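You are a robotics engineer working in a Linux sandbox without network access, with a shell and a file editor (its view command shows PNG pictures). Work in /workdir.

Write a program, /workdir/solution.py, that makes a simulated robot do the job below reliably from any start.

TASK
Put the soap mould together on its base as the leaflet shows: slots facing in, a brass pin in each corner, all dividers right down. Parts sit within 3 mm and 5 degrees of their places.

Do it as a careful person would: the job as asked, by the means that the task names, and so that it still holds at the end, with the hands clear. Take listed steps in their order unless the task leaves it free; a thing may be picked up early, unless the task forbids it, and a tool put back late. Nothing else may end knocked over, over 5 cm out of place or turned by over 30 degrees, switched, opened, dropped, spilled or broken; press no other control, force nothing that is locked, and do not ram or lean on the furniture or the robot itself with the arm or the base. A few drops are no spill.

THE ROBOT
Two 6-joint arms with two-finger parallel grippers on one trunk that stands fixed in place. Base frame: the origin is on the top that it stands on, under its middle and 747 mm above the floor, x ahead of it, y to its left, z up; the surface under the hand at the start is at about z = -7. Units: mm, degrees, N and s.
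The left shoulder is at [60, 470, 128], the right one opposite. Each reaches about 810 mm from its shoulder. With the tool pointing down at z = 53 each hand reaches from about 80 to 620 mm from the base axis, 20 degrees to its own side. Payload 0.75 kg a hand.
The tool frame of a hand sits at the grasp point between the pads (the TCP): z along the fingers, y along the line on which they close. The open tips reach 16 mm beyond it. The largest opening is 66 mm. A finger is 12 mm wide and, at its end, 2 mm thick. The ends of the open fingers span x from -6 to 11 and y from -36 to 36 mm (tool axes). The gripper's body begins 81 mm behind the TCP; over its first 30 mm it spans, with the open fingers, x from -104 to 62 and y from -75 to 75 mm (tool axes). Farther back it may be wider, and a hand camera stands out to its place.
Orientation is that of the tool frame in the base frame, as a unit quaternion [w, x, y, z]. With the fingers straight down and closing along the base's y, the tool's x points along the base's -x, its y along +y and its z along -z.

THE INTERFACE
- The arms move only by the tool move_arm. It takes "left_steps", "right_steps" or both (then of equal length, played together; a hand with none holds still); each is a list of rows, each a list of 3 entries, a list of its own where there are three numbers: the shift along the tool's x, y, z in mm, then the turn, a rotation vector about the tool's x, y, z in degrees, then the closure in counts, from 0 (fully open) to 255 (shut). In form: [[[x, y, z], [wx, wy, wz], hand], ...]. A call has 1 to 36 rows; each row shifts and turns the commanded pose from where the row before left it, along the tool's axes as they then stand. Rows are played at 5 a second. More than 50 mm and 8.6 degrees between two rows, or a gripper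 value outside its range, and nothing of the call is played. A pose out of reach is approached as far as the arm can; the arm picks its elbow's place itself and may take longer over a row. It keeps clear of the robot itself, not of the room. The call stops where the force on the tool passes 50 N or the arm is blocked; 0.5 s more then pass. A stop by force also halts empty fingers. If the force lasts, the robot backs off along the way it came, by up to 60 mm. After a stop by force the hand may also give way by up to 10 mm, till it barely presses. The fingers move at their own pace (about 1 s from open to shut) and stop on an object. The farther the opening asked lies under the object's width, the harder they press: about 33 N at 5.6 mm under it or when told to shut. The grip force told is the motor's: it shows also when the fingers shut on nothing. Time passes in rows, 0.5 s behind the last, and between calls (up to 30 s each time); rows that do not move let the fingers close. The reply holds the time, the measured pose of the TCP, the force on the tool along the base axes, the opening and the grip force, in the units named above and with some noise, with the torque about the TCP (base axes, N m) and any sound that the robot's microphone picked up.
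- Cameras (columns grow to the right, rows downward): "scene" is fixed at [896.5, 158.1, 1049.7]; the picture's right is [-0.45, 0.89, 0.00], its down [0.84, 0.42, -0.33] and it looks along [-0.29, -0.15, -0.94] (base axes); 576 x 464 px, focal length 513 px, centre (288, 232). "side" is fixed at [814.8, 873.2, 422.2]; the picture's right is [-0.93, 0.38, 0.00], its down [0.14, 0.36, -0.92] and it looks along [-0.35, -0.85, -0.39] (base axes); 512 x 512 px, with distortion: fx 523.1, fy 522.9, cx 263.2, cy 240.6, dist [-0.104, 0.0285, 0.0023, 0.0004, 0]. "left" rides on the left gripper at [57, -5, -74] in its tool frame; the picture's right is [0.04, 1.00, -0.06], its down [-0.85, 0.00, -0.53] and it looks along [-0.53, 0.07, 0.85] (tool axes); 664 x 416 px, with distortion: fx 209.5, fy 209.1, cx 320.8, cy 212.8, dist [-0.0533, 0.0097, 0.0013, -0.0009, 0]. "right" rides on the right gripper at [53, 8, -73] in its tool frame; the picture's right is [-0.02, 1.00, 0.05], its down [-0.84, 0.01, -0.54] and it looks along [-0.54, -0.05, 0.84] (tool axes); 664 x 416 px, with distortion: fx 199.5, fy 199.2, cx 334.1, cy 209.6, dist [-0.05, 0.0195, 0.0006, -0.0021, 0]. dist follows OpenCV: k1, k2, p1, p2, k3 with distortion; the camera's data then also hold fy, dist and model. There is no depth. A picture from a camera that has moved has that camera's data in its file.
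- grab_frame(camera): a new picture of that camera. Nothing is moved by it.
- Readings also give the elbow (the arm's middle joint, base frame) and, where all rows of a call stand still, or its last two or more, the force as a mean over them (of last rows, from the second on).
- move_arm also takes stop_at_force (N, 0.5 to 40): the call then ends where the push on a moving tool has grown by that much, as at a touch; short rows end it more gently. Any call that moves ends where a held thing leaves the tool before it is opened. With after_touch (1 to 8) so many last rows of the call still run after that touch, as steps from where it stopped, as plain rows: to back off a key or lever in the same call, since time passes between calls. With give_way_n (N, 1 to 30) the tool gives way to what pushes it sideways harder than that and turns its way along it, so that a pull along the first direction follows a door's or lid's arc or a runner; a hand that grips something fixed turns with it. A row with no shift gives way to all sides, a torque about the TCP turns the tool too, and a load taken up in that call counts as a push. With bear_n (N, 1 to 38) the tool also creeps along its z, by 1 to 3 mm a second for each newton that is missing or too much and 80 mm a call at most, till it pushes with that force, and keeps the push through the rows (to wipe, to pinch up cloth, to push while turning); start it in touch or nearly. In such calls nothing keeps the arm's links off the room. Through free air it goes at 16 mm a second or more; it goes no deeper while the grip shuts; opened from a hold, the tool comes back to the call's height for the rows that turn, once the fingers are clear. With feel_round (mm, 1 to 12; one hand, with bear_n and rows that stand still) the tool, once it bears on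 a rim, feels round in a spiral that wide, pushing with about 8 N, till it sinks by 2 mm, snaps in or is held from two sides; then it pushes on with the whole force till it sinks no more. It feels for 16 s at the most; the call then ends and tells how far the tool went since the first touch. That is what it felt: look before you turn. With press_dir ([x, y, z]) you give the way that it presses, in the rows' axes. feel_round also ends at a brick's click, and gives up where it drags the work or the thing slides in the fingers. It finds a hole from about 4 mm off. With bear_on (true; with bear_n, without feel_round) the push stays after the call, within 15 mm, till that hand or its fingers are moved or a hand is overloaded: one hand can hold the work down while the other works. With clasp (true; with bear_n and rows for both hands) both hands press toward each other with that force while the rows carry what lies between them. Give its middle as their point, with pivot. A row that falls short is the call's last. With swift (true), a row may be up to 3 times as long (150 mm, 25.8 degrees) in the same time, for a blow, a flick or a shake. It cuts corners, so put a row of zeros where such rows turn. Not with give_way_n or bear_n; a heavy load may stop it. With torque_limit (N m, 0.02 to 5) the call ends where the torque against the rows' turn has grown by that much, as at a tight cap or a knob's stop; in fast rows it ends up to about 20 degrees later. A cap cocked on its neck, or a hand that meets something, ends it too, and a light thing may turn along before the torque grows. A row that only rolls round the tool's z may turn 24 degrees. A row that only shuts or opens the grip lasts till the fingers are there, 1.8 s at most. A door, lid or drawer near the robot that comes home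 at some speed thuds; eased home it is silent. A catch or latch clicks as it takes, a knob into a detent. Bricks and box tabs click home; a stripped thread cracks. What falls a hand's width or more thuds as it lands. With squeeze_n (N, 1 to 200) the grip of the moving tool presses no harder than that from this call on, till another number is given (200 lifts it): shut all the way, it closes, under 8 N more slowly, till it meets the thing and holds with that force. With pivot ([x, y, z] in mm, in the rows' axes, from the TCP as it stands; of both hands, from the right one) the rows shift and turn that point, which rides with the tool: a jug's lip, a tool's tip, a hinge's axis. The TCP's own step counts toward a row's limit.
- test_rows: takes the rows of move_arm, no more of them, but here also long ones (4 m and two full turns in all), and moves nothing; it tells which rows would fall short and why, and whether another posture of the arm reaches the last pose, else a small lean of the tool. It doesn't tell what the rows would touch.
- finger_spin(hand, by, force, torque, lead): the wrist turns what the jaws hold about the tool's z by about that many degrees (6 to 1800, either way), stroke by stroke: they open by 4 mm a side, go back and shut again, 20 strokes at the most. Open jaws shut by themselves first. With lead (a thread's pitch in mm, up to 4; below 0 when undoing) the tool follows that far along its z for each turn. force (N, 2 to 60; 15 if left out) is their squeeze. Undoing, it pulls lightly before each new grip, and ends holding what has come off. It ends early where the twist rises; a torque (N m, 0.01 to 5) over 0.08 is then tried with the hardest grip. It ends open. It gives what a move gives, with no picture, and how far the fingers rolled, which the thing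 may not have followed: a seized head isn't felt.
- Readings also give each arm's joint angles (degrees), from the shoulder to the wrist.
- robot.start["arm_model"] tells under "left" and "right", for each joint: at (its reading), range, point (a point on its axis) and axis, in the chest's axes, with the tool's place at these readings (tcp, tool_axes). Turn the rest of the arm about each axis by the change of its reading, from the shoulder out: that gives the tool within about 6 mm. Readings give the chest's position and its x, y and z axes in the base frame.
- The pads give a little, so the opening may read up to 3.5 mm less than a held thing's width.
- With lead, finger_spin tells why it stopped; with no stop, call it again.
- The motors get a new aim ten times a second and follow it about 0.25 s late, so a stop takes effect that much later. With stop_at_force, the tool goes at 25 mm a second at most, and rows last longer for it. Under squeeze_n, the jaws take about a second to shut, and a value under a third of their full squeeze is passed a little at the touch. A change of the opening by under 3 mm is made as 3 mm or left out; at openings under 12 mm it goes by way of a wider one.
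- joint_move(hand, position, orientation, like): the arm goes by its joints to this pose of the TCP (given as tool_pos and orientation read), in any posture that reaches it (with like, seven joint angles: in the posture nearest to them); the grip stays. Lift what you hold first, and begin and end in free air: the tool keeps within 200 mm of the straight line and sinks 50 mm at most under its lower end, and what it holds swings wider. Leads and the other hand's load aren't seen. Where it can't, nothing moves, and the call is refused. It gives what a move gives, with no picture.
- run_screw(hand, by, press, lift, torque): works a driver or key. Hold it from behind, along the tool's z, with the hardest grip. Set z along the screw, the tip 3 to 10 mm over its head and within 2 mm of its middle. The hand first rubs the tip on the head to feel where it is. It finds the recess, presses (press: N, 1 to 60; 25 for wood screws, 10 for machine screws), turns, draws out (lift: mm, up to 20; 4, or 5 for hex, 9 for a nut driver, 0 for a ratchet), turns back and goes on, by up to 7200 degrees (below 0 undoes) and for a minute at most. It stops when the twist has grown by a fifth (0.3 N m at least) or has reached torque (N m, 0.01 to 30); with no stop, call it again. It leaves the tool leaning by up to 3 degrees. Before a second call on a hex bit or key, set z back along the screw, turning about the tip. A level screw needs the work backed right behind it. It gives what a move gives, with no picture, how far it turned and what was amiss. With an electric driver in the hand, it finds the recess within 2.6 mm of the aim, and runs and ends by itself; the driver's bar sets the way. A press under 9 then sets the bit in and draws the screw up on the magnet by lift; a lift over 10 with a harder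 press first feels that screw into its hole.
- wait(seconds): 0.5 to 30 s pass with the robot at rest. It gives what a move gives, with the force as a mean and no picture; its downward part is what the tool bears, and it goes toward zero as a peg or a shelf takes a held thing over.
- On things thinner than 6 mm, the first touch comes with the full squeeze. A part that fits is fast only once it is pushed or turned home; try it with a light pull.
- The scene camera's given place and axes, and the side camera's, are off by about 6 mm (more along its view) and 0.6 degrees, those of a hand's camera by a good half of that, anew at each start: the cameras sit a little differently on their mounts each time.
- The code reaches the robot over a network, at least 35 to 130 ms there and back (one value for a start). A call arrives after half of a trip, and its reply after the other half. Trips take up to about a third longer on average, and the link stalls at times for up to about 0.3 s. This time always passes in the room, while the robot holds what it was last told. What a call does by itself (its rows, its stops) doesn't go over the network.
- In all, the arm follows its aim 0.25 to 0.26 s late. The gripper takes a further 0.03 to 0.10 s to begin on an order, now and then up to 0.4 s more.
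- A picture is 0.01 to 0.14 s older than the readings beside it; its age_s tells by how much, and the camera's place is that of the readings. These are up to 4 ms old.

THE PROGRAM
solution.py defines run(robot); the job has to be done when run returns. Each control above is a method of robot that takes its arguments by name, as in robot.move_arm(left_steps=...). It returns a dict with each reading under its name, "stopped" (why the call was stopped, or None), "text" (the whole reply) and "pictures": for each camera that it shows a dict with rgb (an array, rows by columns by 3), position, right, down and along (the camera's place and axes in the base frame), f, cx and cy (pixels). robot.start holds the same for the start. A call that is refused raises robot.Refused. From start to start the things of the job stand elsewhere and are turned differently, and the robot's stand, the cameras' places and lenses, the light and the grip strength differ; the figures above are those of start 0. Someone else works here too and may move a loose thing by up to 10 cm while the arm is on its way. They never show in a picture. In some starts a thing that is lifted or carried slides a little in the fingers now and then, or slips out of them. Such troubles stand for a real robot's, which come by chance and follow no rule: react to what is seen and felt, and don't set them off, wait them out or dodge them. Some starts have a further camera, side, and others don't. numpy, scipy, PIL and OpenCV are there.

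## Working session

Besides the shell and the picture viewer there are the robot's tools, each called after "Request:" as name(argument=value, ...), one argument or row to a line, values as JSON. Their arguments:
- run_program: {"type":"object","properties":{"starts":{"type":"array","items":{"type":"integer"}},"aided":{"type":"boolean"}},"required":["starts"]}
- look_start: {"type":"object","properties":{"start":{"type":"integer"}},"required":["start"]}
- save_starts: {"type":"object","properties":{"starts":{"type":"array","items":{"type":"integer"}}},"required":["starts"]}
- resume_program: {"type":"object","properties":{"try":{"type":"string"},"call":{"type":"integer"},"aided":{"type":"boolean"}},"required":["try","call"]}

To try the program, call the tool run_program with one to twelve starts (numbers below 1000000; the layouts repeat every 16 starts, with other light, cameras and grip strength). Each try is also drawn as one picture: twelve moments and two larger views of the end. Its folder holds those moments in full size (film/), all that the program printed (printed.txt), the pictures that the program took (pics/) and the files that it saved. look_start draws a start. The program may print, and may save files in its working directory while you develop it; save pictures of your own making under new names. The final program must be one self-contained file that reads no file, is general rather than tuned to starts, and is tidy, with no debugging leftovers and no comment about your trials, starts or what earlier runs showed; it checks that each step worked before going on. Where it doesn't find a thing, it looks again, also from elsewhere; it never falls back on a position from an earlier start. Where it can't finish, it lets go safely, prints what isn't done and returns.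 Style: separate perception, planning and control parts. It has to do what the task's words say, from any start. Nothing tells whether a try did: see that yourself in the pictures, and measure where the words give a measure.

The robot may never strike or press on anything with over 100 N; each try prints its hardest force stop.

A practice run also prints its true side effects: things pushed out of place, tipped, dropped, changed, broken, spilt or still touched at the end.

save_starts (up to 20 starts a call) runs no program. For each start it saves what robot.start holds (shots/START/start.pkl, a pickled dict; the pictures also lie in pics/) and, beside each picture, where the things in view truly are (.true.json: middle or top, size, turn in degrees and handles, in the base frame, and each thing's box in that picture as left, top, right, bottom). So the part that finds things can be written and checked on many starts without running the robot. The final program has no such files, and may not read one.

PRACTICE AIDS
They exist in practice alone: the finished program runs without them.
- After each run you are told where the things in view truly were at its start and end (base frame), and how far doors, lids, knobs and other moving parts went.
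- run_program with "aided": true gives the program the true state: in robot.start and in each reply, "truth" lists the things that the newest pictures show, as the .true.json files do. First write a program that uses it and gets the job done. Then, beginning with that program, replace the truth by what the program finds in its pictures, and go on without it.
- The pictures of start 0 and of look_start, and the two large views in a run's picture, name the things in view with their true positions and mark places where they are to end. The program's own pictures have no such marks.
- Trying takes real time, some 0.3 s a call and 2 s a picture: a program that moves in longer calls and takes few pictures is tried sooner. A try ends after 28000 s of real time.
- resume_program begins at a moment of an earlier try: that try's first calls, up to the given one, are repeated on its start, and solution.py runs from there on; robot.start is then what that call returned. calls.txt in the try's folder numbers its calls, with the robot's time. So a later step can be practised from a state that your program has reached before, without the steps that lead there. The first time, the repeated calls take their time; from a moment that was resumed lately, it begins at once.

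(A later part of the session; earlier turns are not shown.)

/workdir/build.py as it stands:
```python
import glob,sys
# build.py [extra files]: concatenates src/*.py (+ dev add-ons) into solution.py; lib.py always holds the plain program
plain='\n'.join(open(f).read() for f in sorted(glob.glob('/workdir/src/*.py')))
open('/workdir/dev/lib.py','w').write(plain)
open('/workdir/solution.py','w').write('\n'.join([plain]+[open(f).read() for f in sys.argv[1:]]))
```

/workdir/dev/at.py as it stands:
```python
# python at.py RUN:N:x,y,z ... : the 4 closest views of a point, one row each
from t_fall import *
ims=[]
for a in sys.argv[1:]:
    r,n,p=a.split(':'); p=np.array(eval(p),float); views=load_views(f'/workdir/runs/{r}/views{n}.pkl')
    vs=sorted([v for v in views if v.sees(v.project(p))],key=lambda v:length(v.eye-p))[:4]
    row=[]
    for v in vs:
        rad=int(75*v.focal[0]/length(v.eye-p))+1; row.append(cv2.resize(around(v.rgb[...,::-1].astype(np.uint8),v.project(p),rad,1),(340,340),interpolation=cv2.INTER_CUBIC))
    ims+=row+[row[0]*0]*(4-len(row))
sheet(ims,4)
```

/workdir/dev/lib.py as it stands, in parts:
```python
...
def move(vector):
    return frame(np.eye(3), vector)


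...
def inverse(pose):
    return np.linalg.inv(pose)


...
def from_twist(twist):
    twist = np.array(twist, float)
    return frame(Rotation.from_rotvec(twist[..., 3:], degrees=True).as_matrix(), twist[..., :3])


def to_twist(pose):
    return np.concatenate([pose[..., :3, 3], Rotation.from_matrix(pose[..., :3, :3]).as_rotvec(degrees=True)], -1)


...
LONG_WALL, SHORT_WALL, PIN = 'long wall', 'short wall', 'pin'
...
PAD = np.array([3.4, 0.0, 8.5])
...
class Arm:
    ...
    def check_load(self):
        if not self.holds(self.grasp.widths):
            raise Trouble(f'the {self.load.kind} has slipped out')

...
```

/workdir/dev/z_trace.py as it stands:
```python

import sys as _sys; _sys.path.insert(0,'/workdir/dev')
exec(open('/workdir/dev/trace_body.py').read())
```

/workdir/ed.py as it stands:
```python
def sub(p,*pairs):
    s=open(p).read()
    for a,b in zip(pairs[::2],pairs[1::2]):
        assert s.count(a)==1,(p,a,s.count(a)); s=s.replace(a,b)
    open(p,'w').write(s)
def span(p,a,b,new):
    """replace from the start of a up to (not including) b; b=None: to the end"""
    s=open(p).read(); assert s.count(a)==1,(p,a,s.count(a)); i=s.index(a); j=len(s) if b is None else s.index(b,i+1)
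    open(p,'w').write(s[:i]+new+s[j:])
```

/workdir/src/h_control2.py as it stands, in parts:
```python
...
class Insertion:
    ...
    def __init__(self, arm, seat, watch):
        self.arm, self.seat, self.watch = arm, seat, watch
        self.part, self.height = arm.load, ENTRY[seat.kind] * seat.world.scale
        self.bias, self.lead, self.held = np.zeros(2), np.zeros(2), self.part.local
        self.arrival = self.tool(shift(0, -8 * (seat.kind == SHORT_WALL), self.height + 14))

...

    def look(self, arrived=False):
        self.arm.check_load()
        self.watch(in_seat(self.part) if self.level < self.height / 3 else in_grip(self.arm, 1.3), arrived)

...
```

```bash
cd /workdir; export OMP_NUM_THREADS=1 OPENBLAS_NUM_THREADS=1; python - <<'E'
from ed import *
sub('src/h_control2.py',"""    def look(self, arrived=False):
        self.arm.check_load()
""",'''    def steady(self):
        """Takes back half of a pin's seeming lean toward a pad. It shows badly, so that errors in it would add up."""
        pad = inverse(self.square) @ move(PAD)
        change = to_twist(move(-PAD) @ self.part.local @ pad)
        self.part.local = move(PAD) @ from_twist(change * (1, 0.5, 1, 0.5, 1, 0.5)) @ inverse(pad)

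    def look(self, arrived=False):
        self.arm.check_load()
        if arrived:
            self.square = self.part.local
        elif self.seat.kind == PIN:
            self.steady()
''',"self.bias, self.lead, self.held = np.zeros(2), np.zeros(2), self.part.local","self.bias, self.lead = np.zeros(2), np.zeros(2)\n        self.held = self.square = self.part.local")
E
python build.py dev/z_trace.py; cd dev; python at.py 027_start53:$(ls ../runs/027_start53/views* | sed 's/.*views//;s/.pkl//' | sort -n | head -1):541,340,14 027_start53:614:541,340,14 027_start53:661:530,340,14
```

```text
(no output)
```

View /workdir/v/a.png

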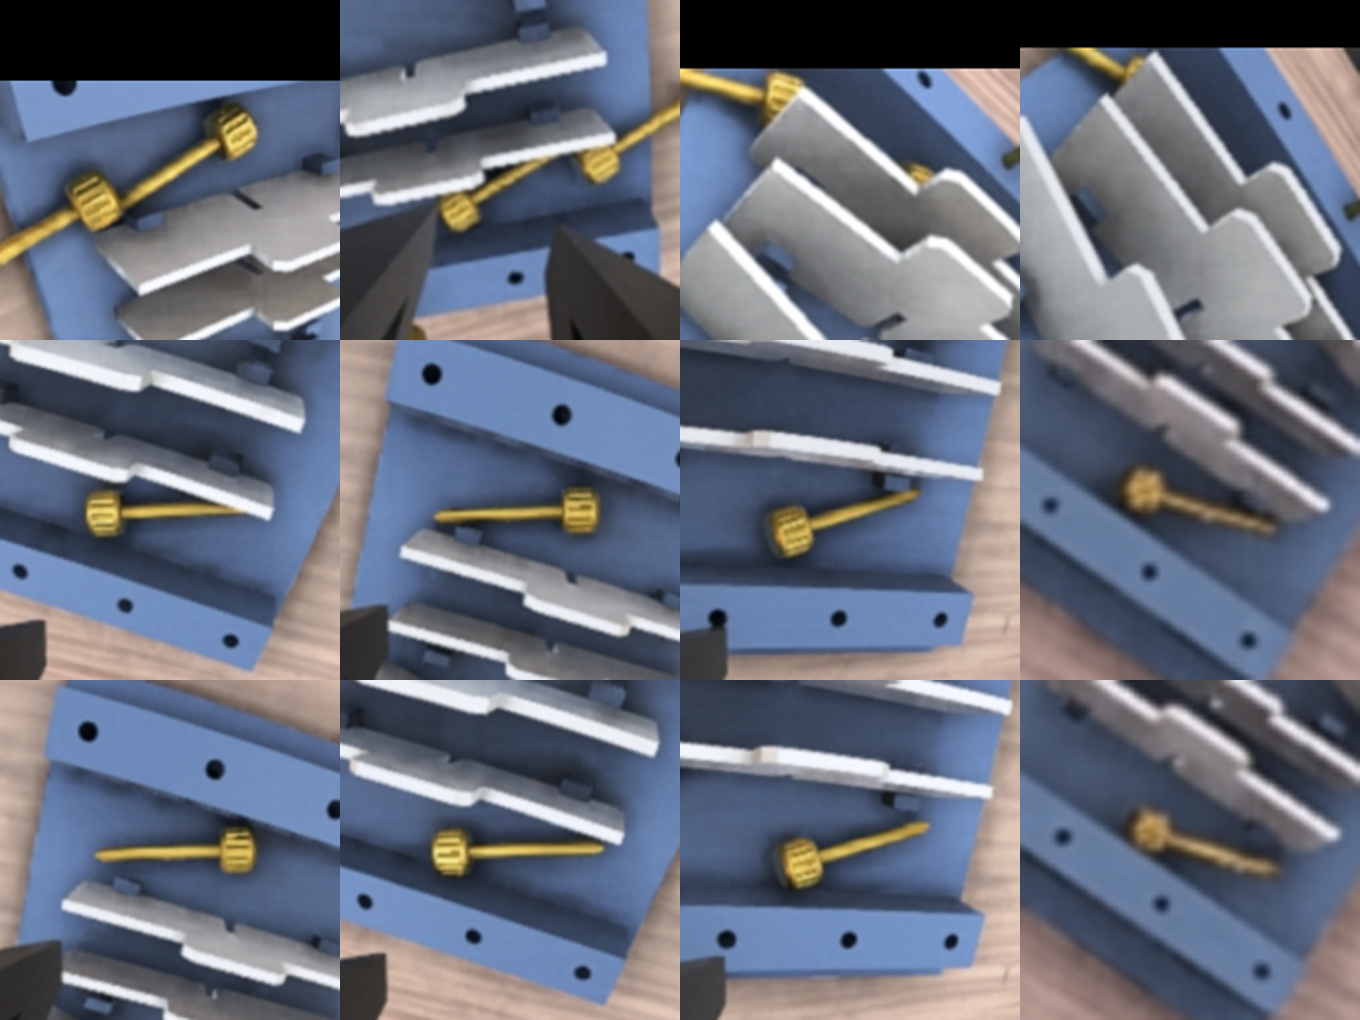

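```bash
cd /workdir; ls; wc -l src/*; ls runs | tail -12
```

```text
__pycache__
build.py
crop.py
dev
ed.py
mont.py
pics
runs
shots
solution.py
src
src_016
start0
tr.py
v
      0 src/__pycache__
    210 src/a_geometry.py
    214 src/b_models.py
    361 src/c_vision.py
    118 src/d_calibration.py
    348 src/e_finding.py
    165 src/f_world.py
    173 src/f_world2.py
    207 src/g_planning.py
    438 src/g_planning2.py
    195 src/h_control.py
    174 src/h_control2.py
    177 src/i_skills.py
    246 src/j_job.py
   3026 total
026_start41
026_start42
026_start45
026_start59
027_start48
027_start50
027_start53
027_start54
027_start57
027_start58
027_start61
027_start75wc: src/__pycache__: Is a directory
```

View /workdir/v/a.png

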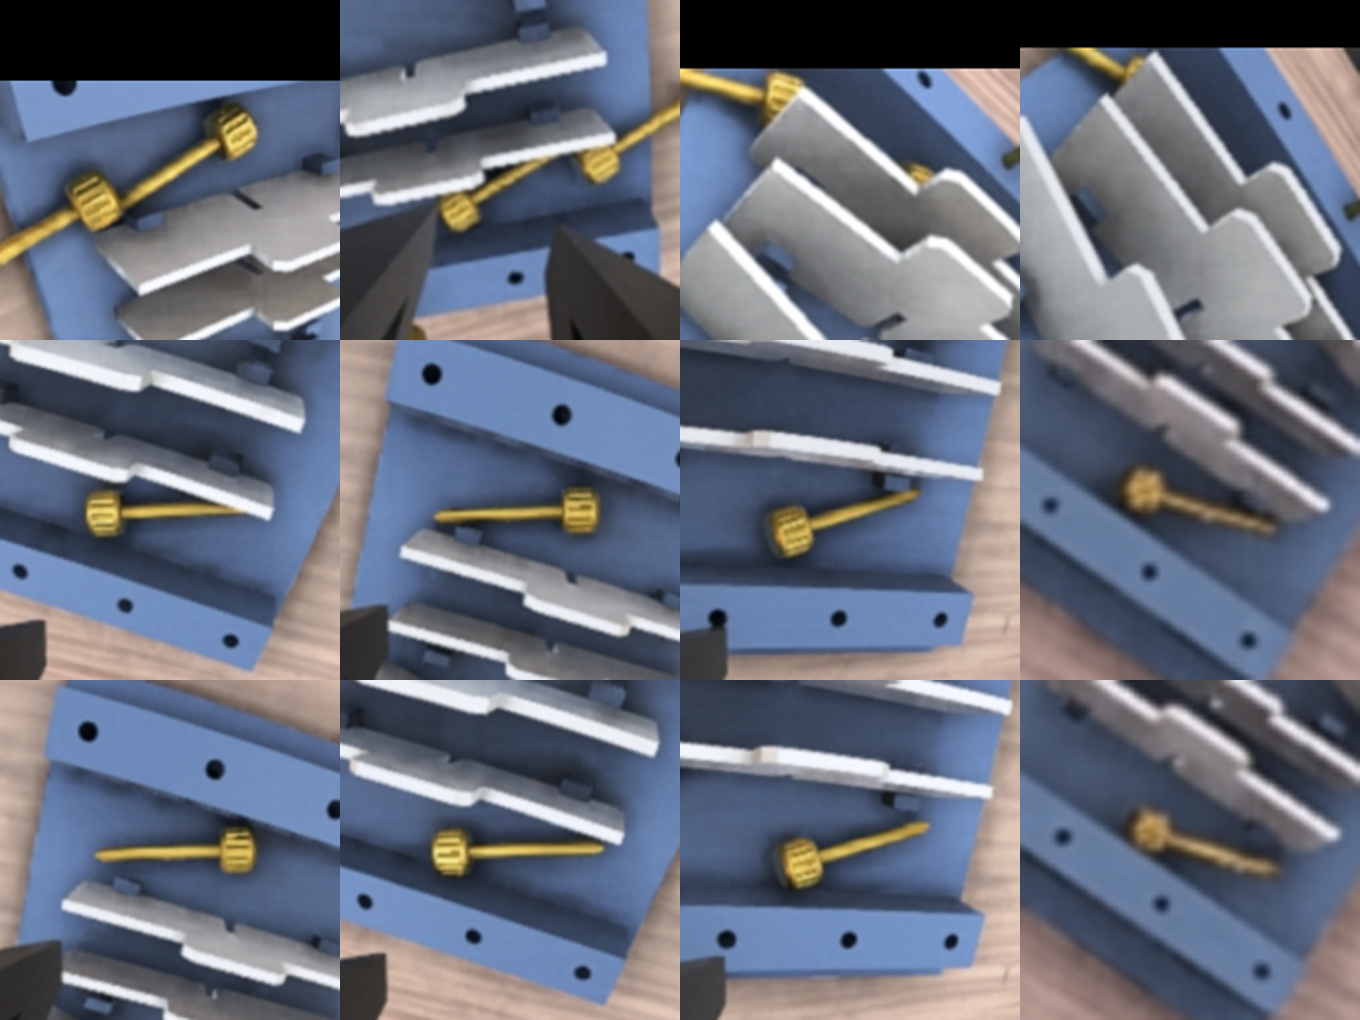

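```bash
cd /workdir; cat src/g_planning.py src/g_planning2.py | cut -c1-140 | head -420
```

```text
# ======================================================================================================
# Planning: reach, obstacles, routes and viewpoints
# ======================================================================================================

ARM_RADIUS = 35
JOINT_RANGE = np.array([(-150, 150), (-90, 64), (33, 165), (-165, 165), (13, 120), (-168, 168)])


def strain(joints):
    """Zero for an easy posture, rising toward the joints' limits and infinite beyond them."""
    room = np.minimum(joints - JOINT_RANGE[:, 0], JOINT_RANGE[:, 1] - joints)
    return np.where((room < 0).any(-1), np.inf, (np.clip(1 - room / 12, 0, 1) ** 2).sum(-1))


def reach(arm, tools, lift, terrain):
    """The strain of working at these tool poses and of rising straight from them, with the arm clear of things."""
    low, high = arm.linkage.joints(tools), arm.linkage.joints(shift(z=lift) @ tools)
    costs = np.where(np.abs(high - low).max(-1) < 50, (strain(low) + strain(high)) / 2, np.inf)
    room = terrain.headroom(underside(arm, low[np.isfinite(costs)]), ARM_RADIUS)
    costs[np.isfinite(costs)] += np.where(room < 0, np.inf, np.clip(1 - room / 20, 0, 1))
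    return costs


@cache
def hand_points(width):
    """Points on a hand: dense ones on the fingers, sparse ones on the rest."""
    fingers = whole_fingers(width)
    fine, coarse = skin(fingers, 3.0), skin(fingers, 7.0)
    return np.vstack([fine[fine[:, 2] > -14], coarse[coarse[:, 2] <= -14]]), skin(palm_solids(), 16.0)


def underside(arm, joints):
    """Points under the upper arm and the forearm."""
    places = np.stack([f[..., :3, 3] for f in arm.linkage.frames(joints)[1:4]], -2)
    return np.concatenate(np.linspace(places[..., :2, :], places[..., 1:, :], 12)[3:], -2) - ARM_RADIUS * UP


def slices(corners, count):
    """A solid cut across into so many."""
    return [np.vstack(pair) for pair in itertools.pairwise(np.linspace(*np.split(corners, 2), count + 1))]


class Terrain:
    """How high the obstacles reach over each square millimetre of the table."""

    CORNER, SIZE = np.array([-50, -800]), np.array([950, 1600])
    TRUNK = Node('trunk', np.eye(4), Shape([box((-60, 40), (-200, 200), (0, 900), BLACK)]))

    def __init__(self, table, bodies):
        self.table = table
        self.maps = {0: np.full(self.SIZE[::-1], table, np.float32)}
        solids = [piece for body in (self.TRUNK, *bodies) for corners in body.shape.solids
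                  for piece in slices(apply(body.pose, corners), 6 if body.kind == PIN else 1)]
        for corners in sorted(solids, key=lambda c: c[:, 2].max()):
            outline = cv2.convexHull(((corners[:, :2] - self.CORNER) * 16).astype(np.int32))
            cv2.fillConvexPoly(self.maps[0], outline, float(max(corners[:, 2].max(), table)), shift=4)

    def headroom(self, points, margin):
        """The least height of each set of points over the obstacles within a margin of them."""
        if margin not in self.maps:
            disc = cv2.getStructuringElement(cv2.MORPH_ELLIPSE, (2 * margin + 1, 2 * margin + 1))
            self.maps[margin] = cv2.dilate(self.maps[0], disc)
        cells = np.clip(points[..., :2] - self.CORNER + 0.5, 0, self.SIZE - 1).astype(int)
        return (points[..., 2] - self.maps[margin][cells[..., 1], cells[..., 0]]).min(-1)

    def crowding(self, tools, width, opening):
        """Zero where a hand has room to come down and shut, more where it is tight, infinite where not."""
        fingers, palm = (apply(tools, points) for points in hand_points(round(opening)))
        shut = apply(tools, fingertip_shape(round(width + 2)).corners)
        touching = np.maximum(-self.headroom(fingers, 0), 0)
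        blocked = (touching > 3.5) | (self.headroom(shut, 0) < -0.7) | (self.headroom(palm, 7) < 4)
        tight = (touching / 4 + sum(0.4 * (self.headroom(fingers, margin) < -2) for margin in (1, 2, 4))
                 + 0.5 * (self.headroom(palm, 15) < 12))
        return np.where(blocked, np.inf, tight)


def surroundings(world, *ignored):
    return Terrain(world.table, [body for body in world.bodies if body not in ignored])


def swept_points(arm, joints):
    """Points on the arm, its hand and what it holds."""
    points = [p[::3] for p in hand_points(FULL_OPENING)] + [hand_points(0)[0][::9]]
    if arm.load is not None:
        points.append(apply(arm.load.local, arm.load.shape.edge_points[0][::8]))
    line = underside(arm, joints)
    sides = ARM_RADIUS * np.array([(0, 0, 0), (1, 0, 0), (-1, 0, 0), (0, 1, 0), (0, -1, 0)])
    return np.concatenate([apply(arm.linkage.tool(joints), np.vstack(points)), *(line + side for side in sides)], -2)


def raised(arm, joints, level):
    """The posture with hand and load above a level, drawn in as far as the arm's length requires."""
    tool = shift(z=max(0, level - swept_points(arm, joints)[:, 2].min())) @ arm.linkage.tool(joints)
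    wrist = arm.linkage.wrist(tool)
    excess = max(0, length(wrist[:2]) - np.sqrt(max(595 ** 2 - wrist[2] ** 2, 0)))
    found = arm.linkage.joints(shift(*(-excess * unit(wrist[:2]))) @ tool)
    return np.clip(joints + np.clip(wrap(found - joints), -50, 50), *JOINT_RANGE.T)


def balls(arm, joints):
    """Centres and radii of balls that cover an arm and its hand."""
    frames = arm.linkage.frames(joints)
    forearm = np.moveaxis(np.linspace(frames[2][..., :3, 3], frames[3][..., :3, 3], 7), 0, -2)
    return np.concatenate([apply(frames[5], HAND_BALLS[:, :3]), forearm], -2), np.r_[HAND_BALLS[:, 3], [42] * 7]


def loaded_balls(arm, joints):
    """Balls that also cover what the hand holds."""
    centres, radii = balls(arm, joints)
    if arm.load is None:
        return centres, radii
    load = apply(arm.linkage.tool(joints) @ arm.load.local, arm.load.shape.edge_points[0][::12])
    return np.concatenate([centres, load], -2), np.r_[radii, [4] * load.shape[-2]]


def gap(first, second):
    """The least distance between two sets of balls."""
    (a, r), (b, s) = first, second
    return (length(a[..., :, None, :] - b[..., None, :, :]) - r[:, None] - s).min((-1, -2))


def route(arm, goal, terrain, other):
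    """Postures that lead to a tool pose, over all obstacles and past the other arm's balls; and the room left."""
    start, end = arm.joints, arm.linkage.joints(goal)
    best, most = None, -np.inf
    for level in (0, 120, 160, 200, 250, 310):
        a, b = (raised(arm, joints, terrain.table + level) for joints in (start, end))
        across = np.linspace(a, b, 40)
        whole = np.vstack([np.linspace(start, a, 6), across, np.linspace(b, end, 6)])
        room = min(terrain.headroom(swept_points(arm, across), 15).min(),
                   gap(loaded_balls(arm, whole), other).min() + 5)
        if room > most + 3:
            best, most = [a, b, end], room
        if room > min(25, 5 + np.abs(end - start).max()):
            break
    return best, most


def parked(arm):
    return move(arm.linkage.shoulder) @ turn('z', 35 * arm.outward) @ shift(260, 0, 70) @ POINTING_DOWN


def overlooks(arm):
    """Poses high over the table, for looking before anything on it is known."""
    swings = turn('z', np.array([-15, -55]) * arm.outward)
    return move(arm.linkage.shoulder) @ swings @ shift(300, 0, 215) @ POINTING_DOWN


def viewpoints(arm, target, terrain, distances, slants, dip=22):
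    """Tool poses, well clear of everything, whose camera sees a target above the fingertips."""
    distance, slant, bearing, roll = combinations(distances, slants, np.arange(0, 360, 20), np.arange(0, 360, 30))
    cameras = (move(target) @ turn('z', bearing) @ turn('y', slant) @ shift(z=distance) @ turn('z', roll)
               @ POINTING_DOWN @ turn('x', -dip))
    tools = cameras @ inverse(arm.mount)
    joints = arm.linkage.joints(tools)
    sight = np.moveaxis(np.linspace(target, cameras[:, :3, 3], 16), 0, 1)
    easy = (strain(joints) < 0.6) & (terrain.headroom(sight[:, 7:], 15) > -15)
    tools, joints = tools[easy], joints[easy]
    return tools[terrain.headroom(swept_points(arm, joints), 25) > 22]


def varied(arm, tools, traits, count):
    """So many of these poses, as unlike in their traits as can be, in a short tour."""
    chosen = [int(length(traits - np.median(traits, 0)).argmin())] if len(tools) else []
    while len(chosen) < min(count, len(tools)):
        chosen.append(int(length(traits[:, None] - traits[chosen]).min(1).argmax()))
    return sorted(tools[chosen], key=lambda tool: arm.linkage.joints(tool)[5] * np.sign(1e-3 - arm.joints[5]))


def calibration_poses(arm, target, terrain, count):
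    """Views of a target in postures that differ in every joint."""
    for distance, slants in ((235, (0, 15, 30, 42)), (320, (15, 30, 42, 52))):
        tools = viewpoints(arm, target, terrain, [distance], slants)
        if len(tools) > 6 * count:
            break
    return varied(arm, tools, arm.linkage.joints(tools) * (2, 2, 1.5, 1, 1.5, 0.5), count)


def search_poses(arm, target, terrain, count):
    """Views of a target from several sides, as steep as the arm's reach allows."""
    for distance, slants in ((220, (0, 12, 24)), (240, (12, 24, 36)), (300, (24, 36, 48)), (400, (36, 48, 58))):
        tools = viewpoints(arm, target, terrain, [distance], slants)
        if len(tools) > 12 * count:
            break
    return varied(arm, tools, np.hstack([(tools @ arm.mount)[:, :3, 3], 20 * tools[:, :3, 1]]), count)


def lookouts(watcher, worker, seat, terrain, bearing):
    """Poses, the best first, for watching a hand fill a seat, at a bearing from the line on which it closes."""
    part = worker.load
    over = seat.pose @ shift(z=ENTRY[part.kind])
    target = apply(over, (0, 0, 12))
    tools = viewpoints(watcher, target, terrain, (150, 190, 240, 300, 380), (30, 42, 54, 66), 14)
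    joints, eyes = watcher.linkage.joints(tools), (tools @ watcher.mount)[:, :3, 3]
    working = [loaded_balls(worker, worker.linkage.joints(pose @ inverse(part.local)))
               for pose in (over, seat.pose, over @ shift(z=35))]
    room = np.min([gap(balls(watcher, joints), other) for other in working], 0)
    centres, radii = (a[:len(HAND_BALLS) + 7] for a in working[0])
    sight = apply(over, seat.ends * (1, 1, 0)) - eyes[:, None]
    offsets = centres - eyes[:, None, None]
    along = np.minimum(np.sum(offsets * unit(sight)[:, :, None], -1), length(sight)[..., None])
    hidden = (length(offsets - along[..., None] * unit(sight)[:, :, None]) < radii + 8).any(-1).mean(-1)
    askew = angle_between((eyes - target)[:, :2], worker.tool.pose[:2, 1]) - bearing
    costs = (length(eyes - target) / 110 + 1.6 * np.sin(np.radians(askew)) ** 2 + 3 * hidden + strain(joints)
             + ((angle_between(eyes - target, UP) - 55) / 30) ** 2 + np.abs(joints[:, 5] - watcher.joints[5]) / 400)
    return [tools[k] for k in np.argsort(costs) if room[k] > 35]

# ======================================================================================================
# Planning: which hand takes which part how, and where it changes hands
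# ======================================================================================================

HANDOVER_COST, DETOUR_COST = 1.6, 2.5
BACK_OFF = 60.0
SLACK = dict.fromkeys(SLABS, 14.0) | {PIN: 8.0}


def pinch(x, z, lean, flip, shallow=0.0):
    """The tool's pose in a part's frame, with the pads on its two faces at x and z."""
    return shift(x, 0, z) @ turn('y', lean) @ turn('z', flip) @ POINTING_DOWN @ move(-PAD - shallow * UP)


def symmetries(kind):
    return turn('z', np.arange(0, 360, 10) if kind == PIN else [0, 180] if kind in DIVIDERS else [0])


def opening_for(width, slack):
    return np.minimum(width + slack, FULL_OPENING)


def resemblance(poses, pose):
    return np.exp(-length((poses - pose)[..., :3, :] / (0.5, 0.5, 0.5, 10)).sum(-1) / 2)


def backed_off(grasps, distance=BACK_OFF):
    """Grasp poses drawn back from the part, along the fingers and somewhat more across the part."""
    return move(-distance * unit(grasps[..., :3, 2] * (0.5, 1, 1))) @ grasps


@dataclass
class Grasps:
    """Ways to hold a part: tool poses in its frame, widths, costs, and extra costs for seating it so."""

    poses: np.ndarray
    widths: np.ndarray
    costs: np.ndarray
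    seating: np.ndarray

    def __getitem__(self, index):
        return Grasps(self.poses[index], self.widths[index], self.costs[index], self.seating[index])

    def clash(self, other):
        """For each pair of grasps, the cost of two hands having them at once."""
        mine, theirs = (apply(g.poses, HAND_BALLS[:, :3]).astype(np.float32) for g in (self, other))
        room = np.array([gap((hand, HAND_BALLS[:, 3]), (theirs, HAND_BALLS[:, 3])) for hand in mine])
        return np.where(room < 14, np.inf, np.clip(1 - room / 40, 0, 1))


def grasp_families(kind, scale):
    """Groups of grasps: poses, the width, the cost and the cost of seating."""
    def sweep(low, high, step=10):
        leans = np.arange(low, high + 1, step)
        return combinations(np.unique(np.r_[leans, -leans]), (0, 180))

    if kind == PIN:
        lean, flip = sweep(0, 120)
        blind = np.interp(lean * np.where(flip, -1, 1), (-80, -70, 10, 20, 50, 60), (2.5, 0, 0, 0.4, 0.4, 0))
        for shallow in (0, 3):
            yield (pinch(0, HEAD_MIDDLE * scale, lean, flip, shallow), 2 * HEAD_RADIUS * scale, 0.2 * shallow,
                   (lean / 70) ** 2 + blind)
            for z in (14, 28, 42):
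                yield pinch(0, z * scale, *sweep(60, 165, 15), shallow + 0.5), 5.6 * scale, 0.2 + 0.1 * shallow, np.inf
        endwise = pinch(0, HEAD_MIDDLE * scale, 90, np.array([90, 270]), 7.1 + 2.8 * scale)
        yield endwise, (PIN_TOP - PIN_NECK) * scale, 1.5, np.inf
        return
    _, half, top = np.multiply(SLABS[kind], scale)
    spots = {LONG_WALL: [(0, 31, 0), (45, 31, 0.6)], SHORT_WALL: [(13, 31, 0), (42, 31, 0.5)],
             LONG_DIVIDER: [(0, 29, 0), (45, 29, 0.4), (88, 29, 1.3)],
             CROSS_DIVIDER: [(0, 48, 0), (38, 31, 0.6)]}[kind]
    lean, flip = sweep(0, 60)
    for x, z, cost in sorted({(k * x * scale, z * scale, cost) for x, z, cost in spots for k in (1, -1)}):
        yield pinch(x, z, lean, flip), 2 * half, cost, (lean / 70) ** 2
        for roll in (90, -90):
            edgewise = pinch(x, 0, *sweep(0, 66, 22), shallow=max(0, 7 - half))
            yield shift(z=top / 2) @ turn('x', roll) @ edgewise, top, 1 + cost, np.inf


def all_grasps(kind, world):
    """The grasps in which the hand touches the part with its pads alone."""
    rows = [(poses, *(np.broadcast_to(value, len(poses)) for value in rest))
            for poses, *rest in grasp_families(kind, world.scale)]
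    grasps = Grasps(*(np.concatenate(column) for column in zip(*rows)))
    room = np.array([[world.shapes[kind].distance(apply(pose, points)).min() for points in hand_points(round(w + 5))]
                     for pose, w in zip(grasps.poses, grasps.widths)])
    return grasps[(room > (1, 8)).all(1)]


def approach_costs(arm, tools, widths, slack, terrain, lift):
    """The cost of coming straight down to each of these tool poses, with the fingers so much wider."""
    costs = reach(arm, tools, lift, terrain) + np.where(tools[..., 2, 2] < -0.25, 0, np.inf)
    for width in np.unique(widths):
        chosen = np.isfinite(costs) & (widths == width)
        crowding = partial(terrain.crowding, width=width, opening=opening_for(width, slack))
        costs[chosen] += in_batches(crowding, tools[chosen], 200)
    return costs


class Transfers:
    """The ways in which one kind of part can get from where it lies into its seats."""

    def __init__(self, kind, world, arms):
        self.kind, self.world, self.arms = kind, world, arms
        self.grasps, self.turns = all_grasps(kind, world), symmetries(kind)
        self.lift, self.overshoot = ENTRY[kind] * world.scale + 14, shift(z=-6 * (kind in DIVIDERS))
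        x, z, yaw, pitch, roll = combinations((390, 450), (170, 220), np.arange(0, 360, 20),
                                              (-70, -35, 0, 35, 70), (-90, -45, 0, 45, 90))
        self.meetings = (shift(x, 0, world.table + z) @ turn('z', yaw) @ turn('y', pitch) @ turn('x', roll)
                         @ move(-world.shapes[kind].centre))
        self.meeting_costs = z / 1000 + (kind != PIN) * ((pitch / 100) ** 2 + (roll / 150) ** 2)
        self.skyline = Terrain(world.table + 95, world.of_kind(LEAFLET))
        self.offers = [self.offer_costs(arm, self.grasps) for arm in arms]
        chances = np.exp(-10 * self.offers[0]).T @ np.exp(-10 * self.offers[1])
        with np.errstate(divide='ignore'):
            passing = HANDOVER_COST + self.grasps.clash(self.grasps) - np.minimum(np.log(chances) / 10, 0)
        self.passing = [passing, passing.T]

    def offer_costs(self, arm, grasps):
        """For each meeting place and grasp, the cost of a hand being there and backing off."""
        def at(meetings):
            near, far = (arm.linkage.joints(meetings[:, None] @ g) for g in (grasps.poses, backed_off(grasps.poses)))
            costs = strain(near) + strain(far) + np.where(np.abs(near - far).max(-1) < 30, 0, np.inf)
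            easy = np.isfinite(costs)
            centres, radii = balls(arm, near[easy])
            costs[easy] += np.where(self.skyline.headroom(centres - np.outer(radii, UP), 45) > 10, 0, np.inf)
            return costs

        return in_batches(at, self.meetings, 100) + self.meeting_costs[:, None] / 2

    def pick_costs(self, arm, part, terrain):
        """For each of the part's symmetries and each grasp, the cost of picking it up."""
        tools = part.pose @ self.turns[:, None] @ self.grasps.poses
        slant = angle_between(tools[..., :3, 2], -UP)
        askew = np.abs(90 - angle_between(tools[..., :3, 1], UP))
        costs = approach_costs(arm, tools, self.grasps.widths, SLACK[self.kind], terrain, 35)
        return costs + self.grasps.costs + (slant / 80) ** 2 + (askew / 35) ** 2

    def seat_costs(self, arm, grasps, seats, terrain):
        """For each seat, symmetry and grasp, the cost of putting the part in."""
        places = np.array([seat.pose for seat in seats])
        tools = self.overshoot @ places[:, None, None] @ self.turns[:, None] @ grasps.poses
        able = np.isfinite(grasps.seating)
        costs = np.full(tools.shape[:3], np.inf)
        costs[..., able] = approach_costs(arm, tools[:, :, able], grasps.widths[able], 8, terrain, self.lift)
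        return 1.5 * costs + grasps.seating

    def to_go(self, final):
        """For each hand and grasp, the least cost up to the end, by way of up to three handovers."""
        costs = final
        for _ in range(3):
            costs = [np.minimum(final[k], (self.passing[k] + self.grasps.costs + costs[1 - k]).min(1)) for k in (0, 1)]
        return costs

    def to_hold(self, part, terrain):
        """For each hand and grasp, the least cost of coming to hold a part so."""
        picked = costs = [self.pick_costs(arm, part, terrain).min(0) for arm in self.arms]
        for _ in range(2):
            costs = [np.minimum(picked[k], (self.passing[k] + costs[1 - k]).min(1) + self.grasps.costs) for k in (0, 1)]
        return costs

    def remaining(self, seats, given_up=()):
        """The costs up to the end and the obstacles. A grasp that barely does, or was given up before, costs more."""
        terrain, final = surroundings(self.world, *self.world.loose(self.kind), *[seat.occupant for seat in seats]), []
        for arm in self.arms:
            costs = np.sort(self.seat_costs(arm, self.grasps, seats, terrain), 1)
            doubt = sum(2 * resemblance(self.grasps.poses, pose) for holder, pose in given_up if holder is arm)
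            final.append(np.minimum(costs[:, 2 if self.kind == PIN else 0], costs[:, 0] + 3).min(0) + doubt)
        return self.to_go(final), terrain

    def laying_costs(self):
        """For each grasp, the cost of leaving the part on the table."""
        if self.kind != PIN:
            return np.minimum(self.grasps.seating, 3)
        slant = np.abs(angle_between(self.grasps.poses[:, :3, 2], UP) - 90)
        return np.where(slant < 45, (slant / 45) ** 2, np.inf)

    def best_pick(self, parts, seats, obstacles=None):
        """The cheapest way to pick up one of these parts for one of these seats, or for putting it down again."""
        onward = self.remaining(seats)[0] if seats else [self.laying_costs()] * 2
        options = []
        for part in parts:
            terrain = Terrain(self.world.table, [body for body in obstacles or self.world.bodies if body is not part])
            for arm, rest in zip(self.arms, onward):
                costs = self.pick_costs(arm, part, terrain) + rest
                for failed in part.failed_picks:
                    costs += 1.5 * resemblance(part.pose @ self.turns[:, None] @ self.grasps.poses, failed)
                k, g = np.unravel_index(costs.argmin(), costs.shape)
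                options.append(Pick(costs[k, g], arm, part, self.turns[k], self.grasps[g]))
        return min(options, key=lambda option: option.cost)

    def next_move(self, arm, seats):
        """What to do with the part in a hand: seat it, or pass it to the other hand."""
        other = 1 - self.arms.index(arm)
        held = replace(arm.grasp, poses=inverse(arm.load.local))[None]
        onward, terrain = self.remaining(seats, arm.load.given_up)
        direct = np.min([self.seat_costs(arm, replace(held, poses=shift(z=short) @ held.poses), seats, terrain)[..., 0]
                         + short / 3 for short in (0, 2.5)], 0)
        passing = (self.offer_costs(arm, held) + self.offers[other] + held.clash(self.grasps)
                   + HANDOVER_COST + self.grasps.costs + onward[other])
        for index in np.argsort(passing, axis=None)[:60]:
            m, g = np.unravel_index(index, passing.shape)
            if passing[m, g] >= direct.min():
                break
            taker, grasp = self.arms[other], self.grasps[g]
            giving = arm.linkage.joints(self.meetings[m] @ held.poses[0])
            taking = taker.linkage.joints(self.meetings[m] @ grasp.poses)
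            waiting = self.meetings[m] @ backed_off(grasp.poses)
            if (gap(balls(arm, giving), balls(taker, taking)) > 13
                    and route(taker, waiting, terrain, loaded_balls(arm, giving))[1] > 15):
                return Handover(arm, taker, self.meetings[m], grasp)
        s, k = np.unravel_index(direct.argmin(), direct.shape)
```

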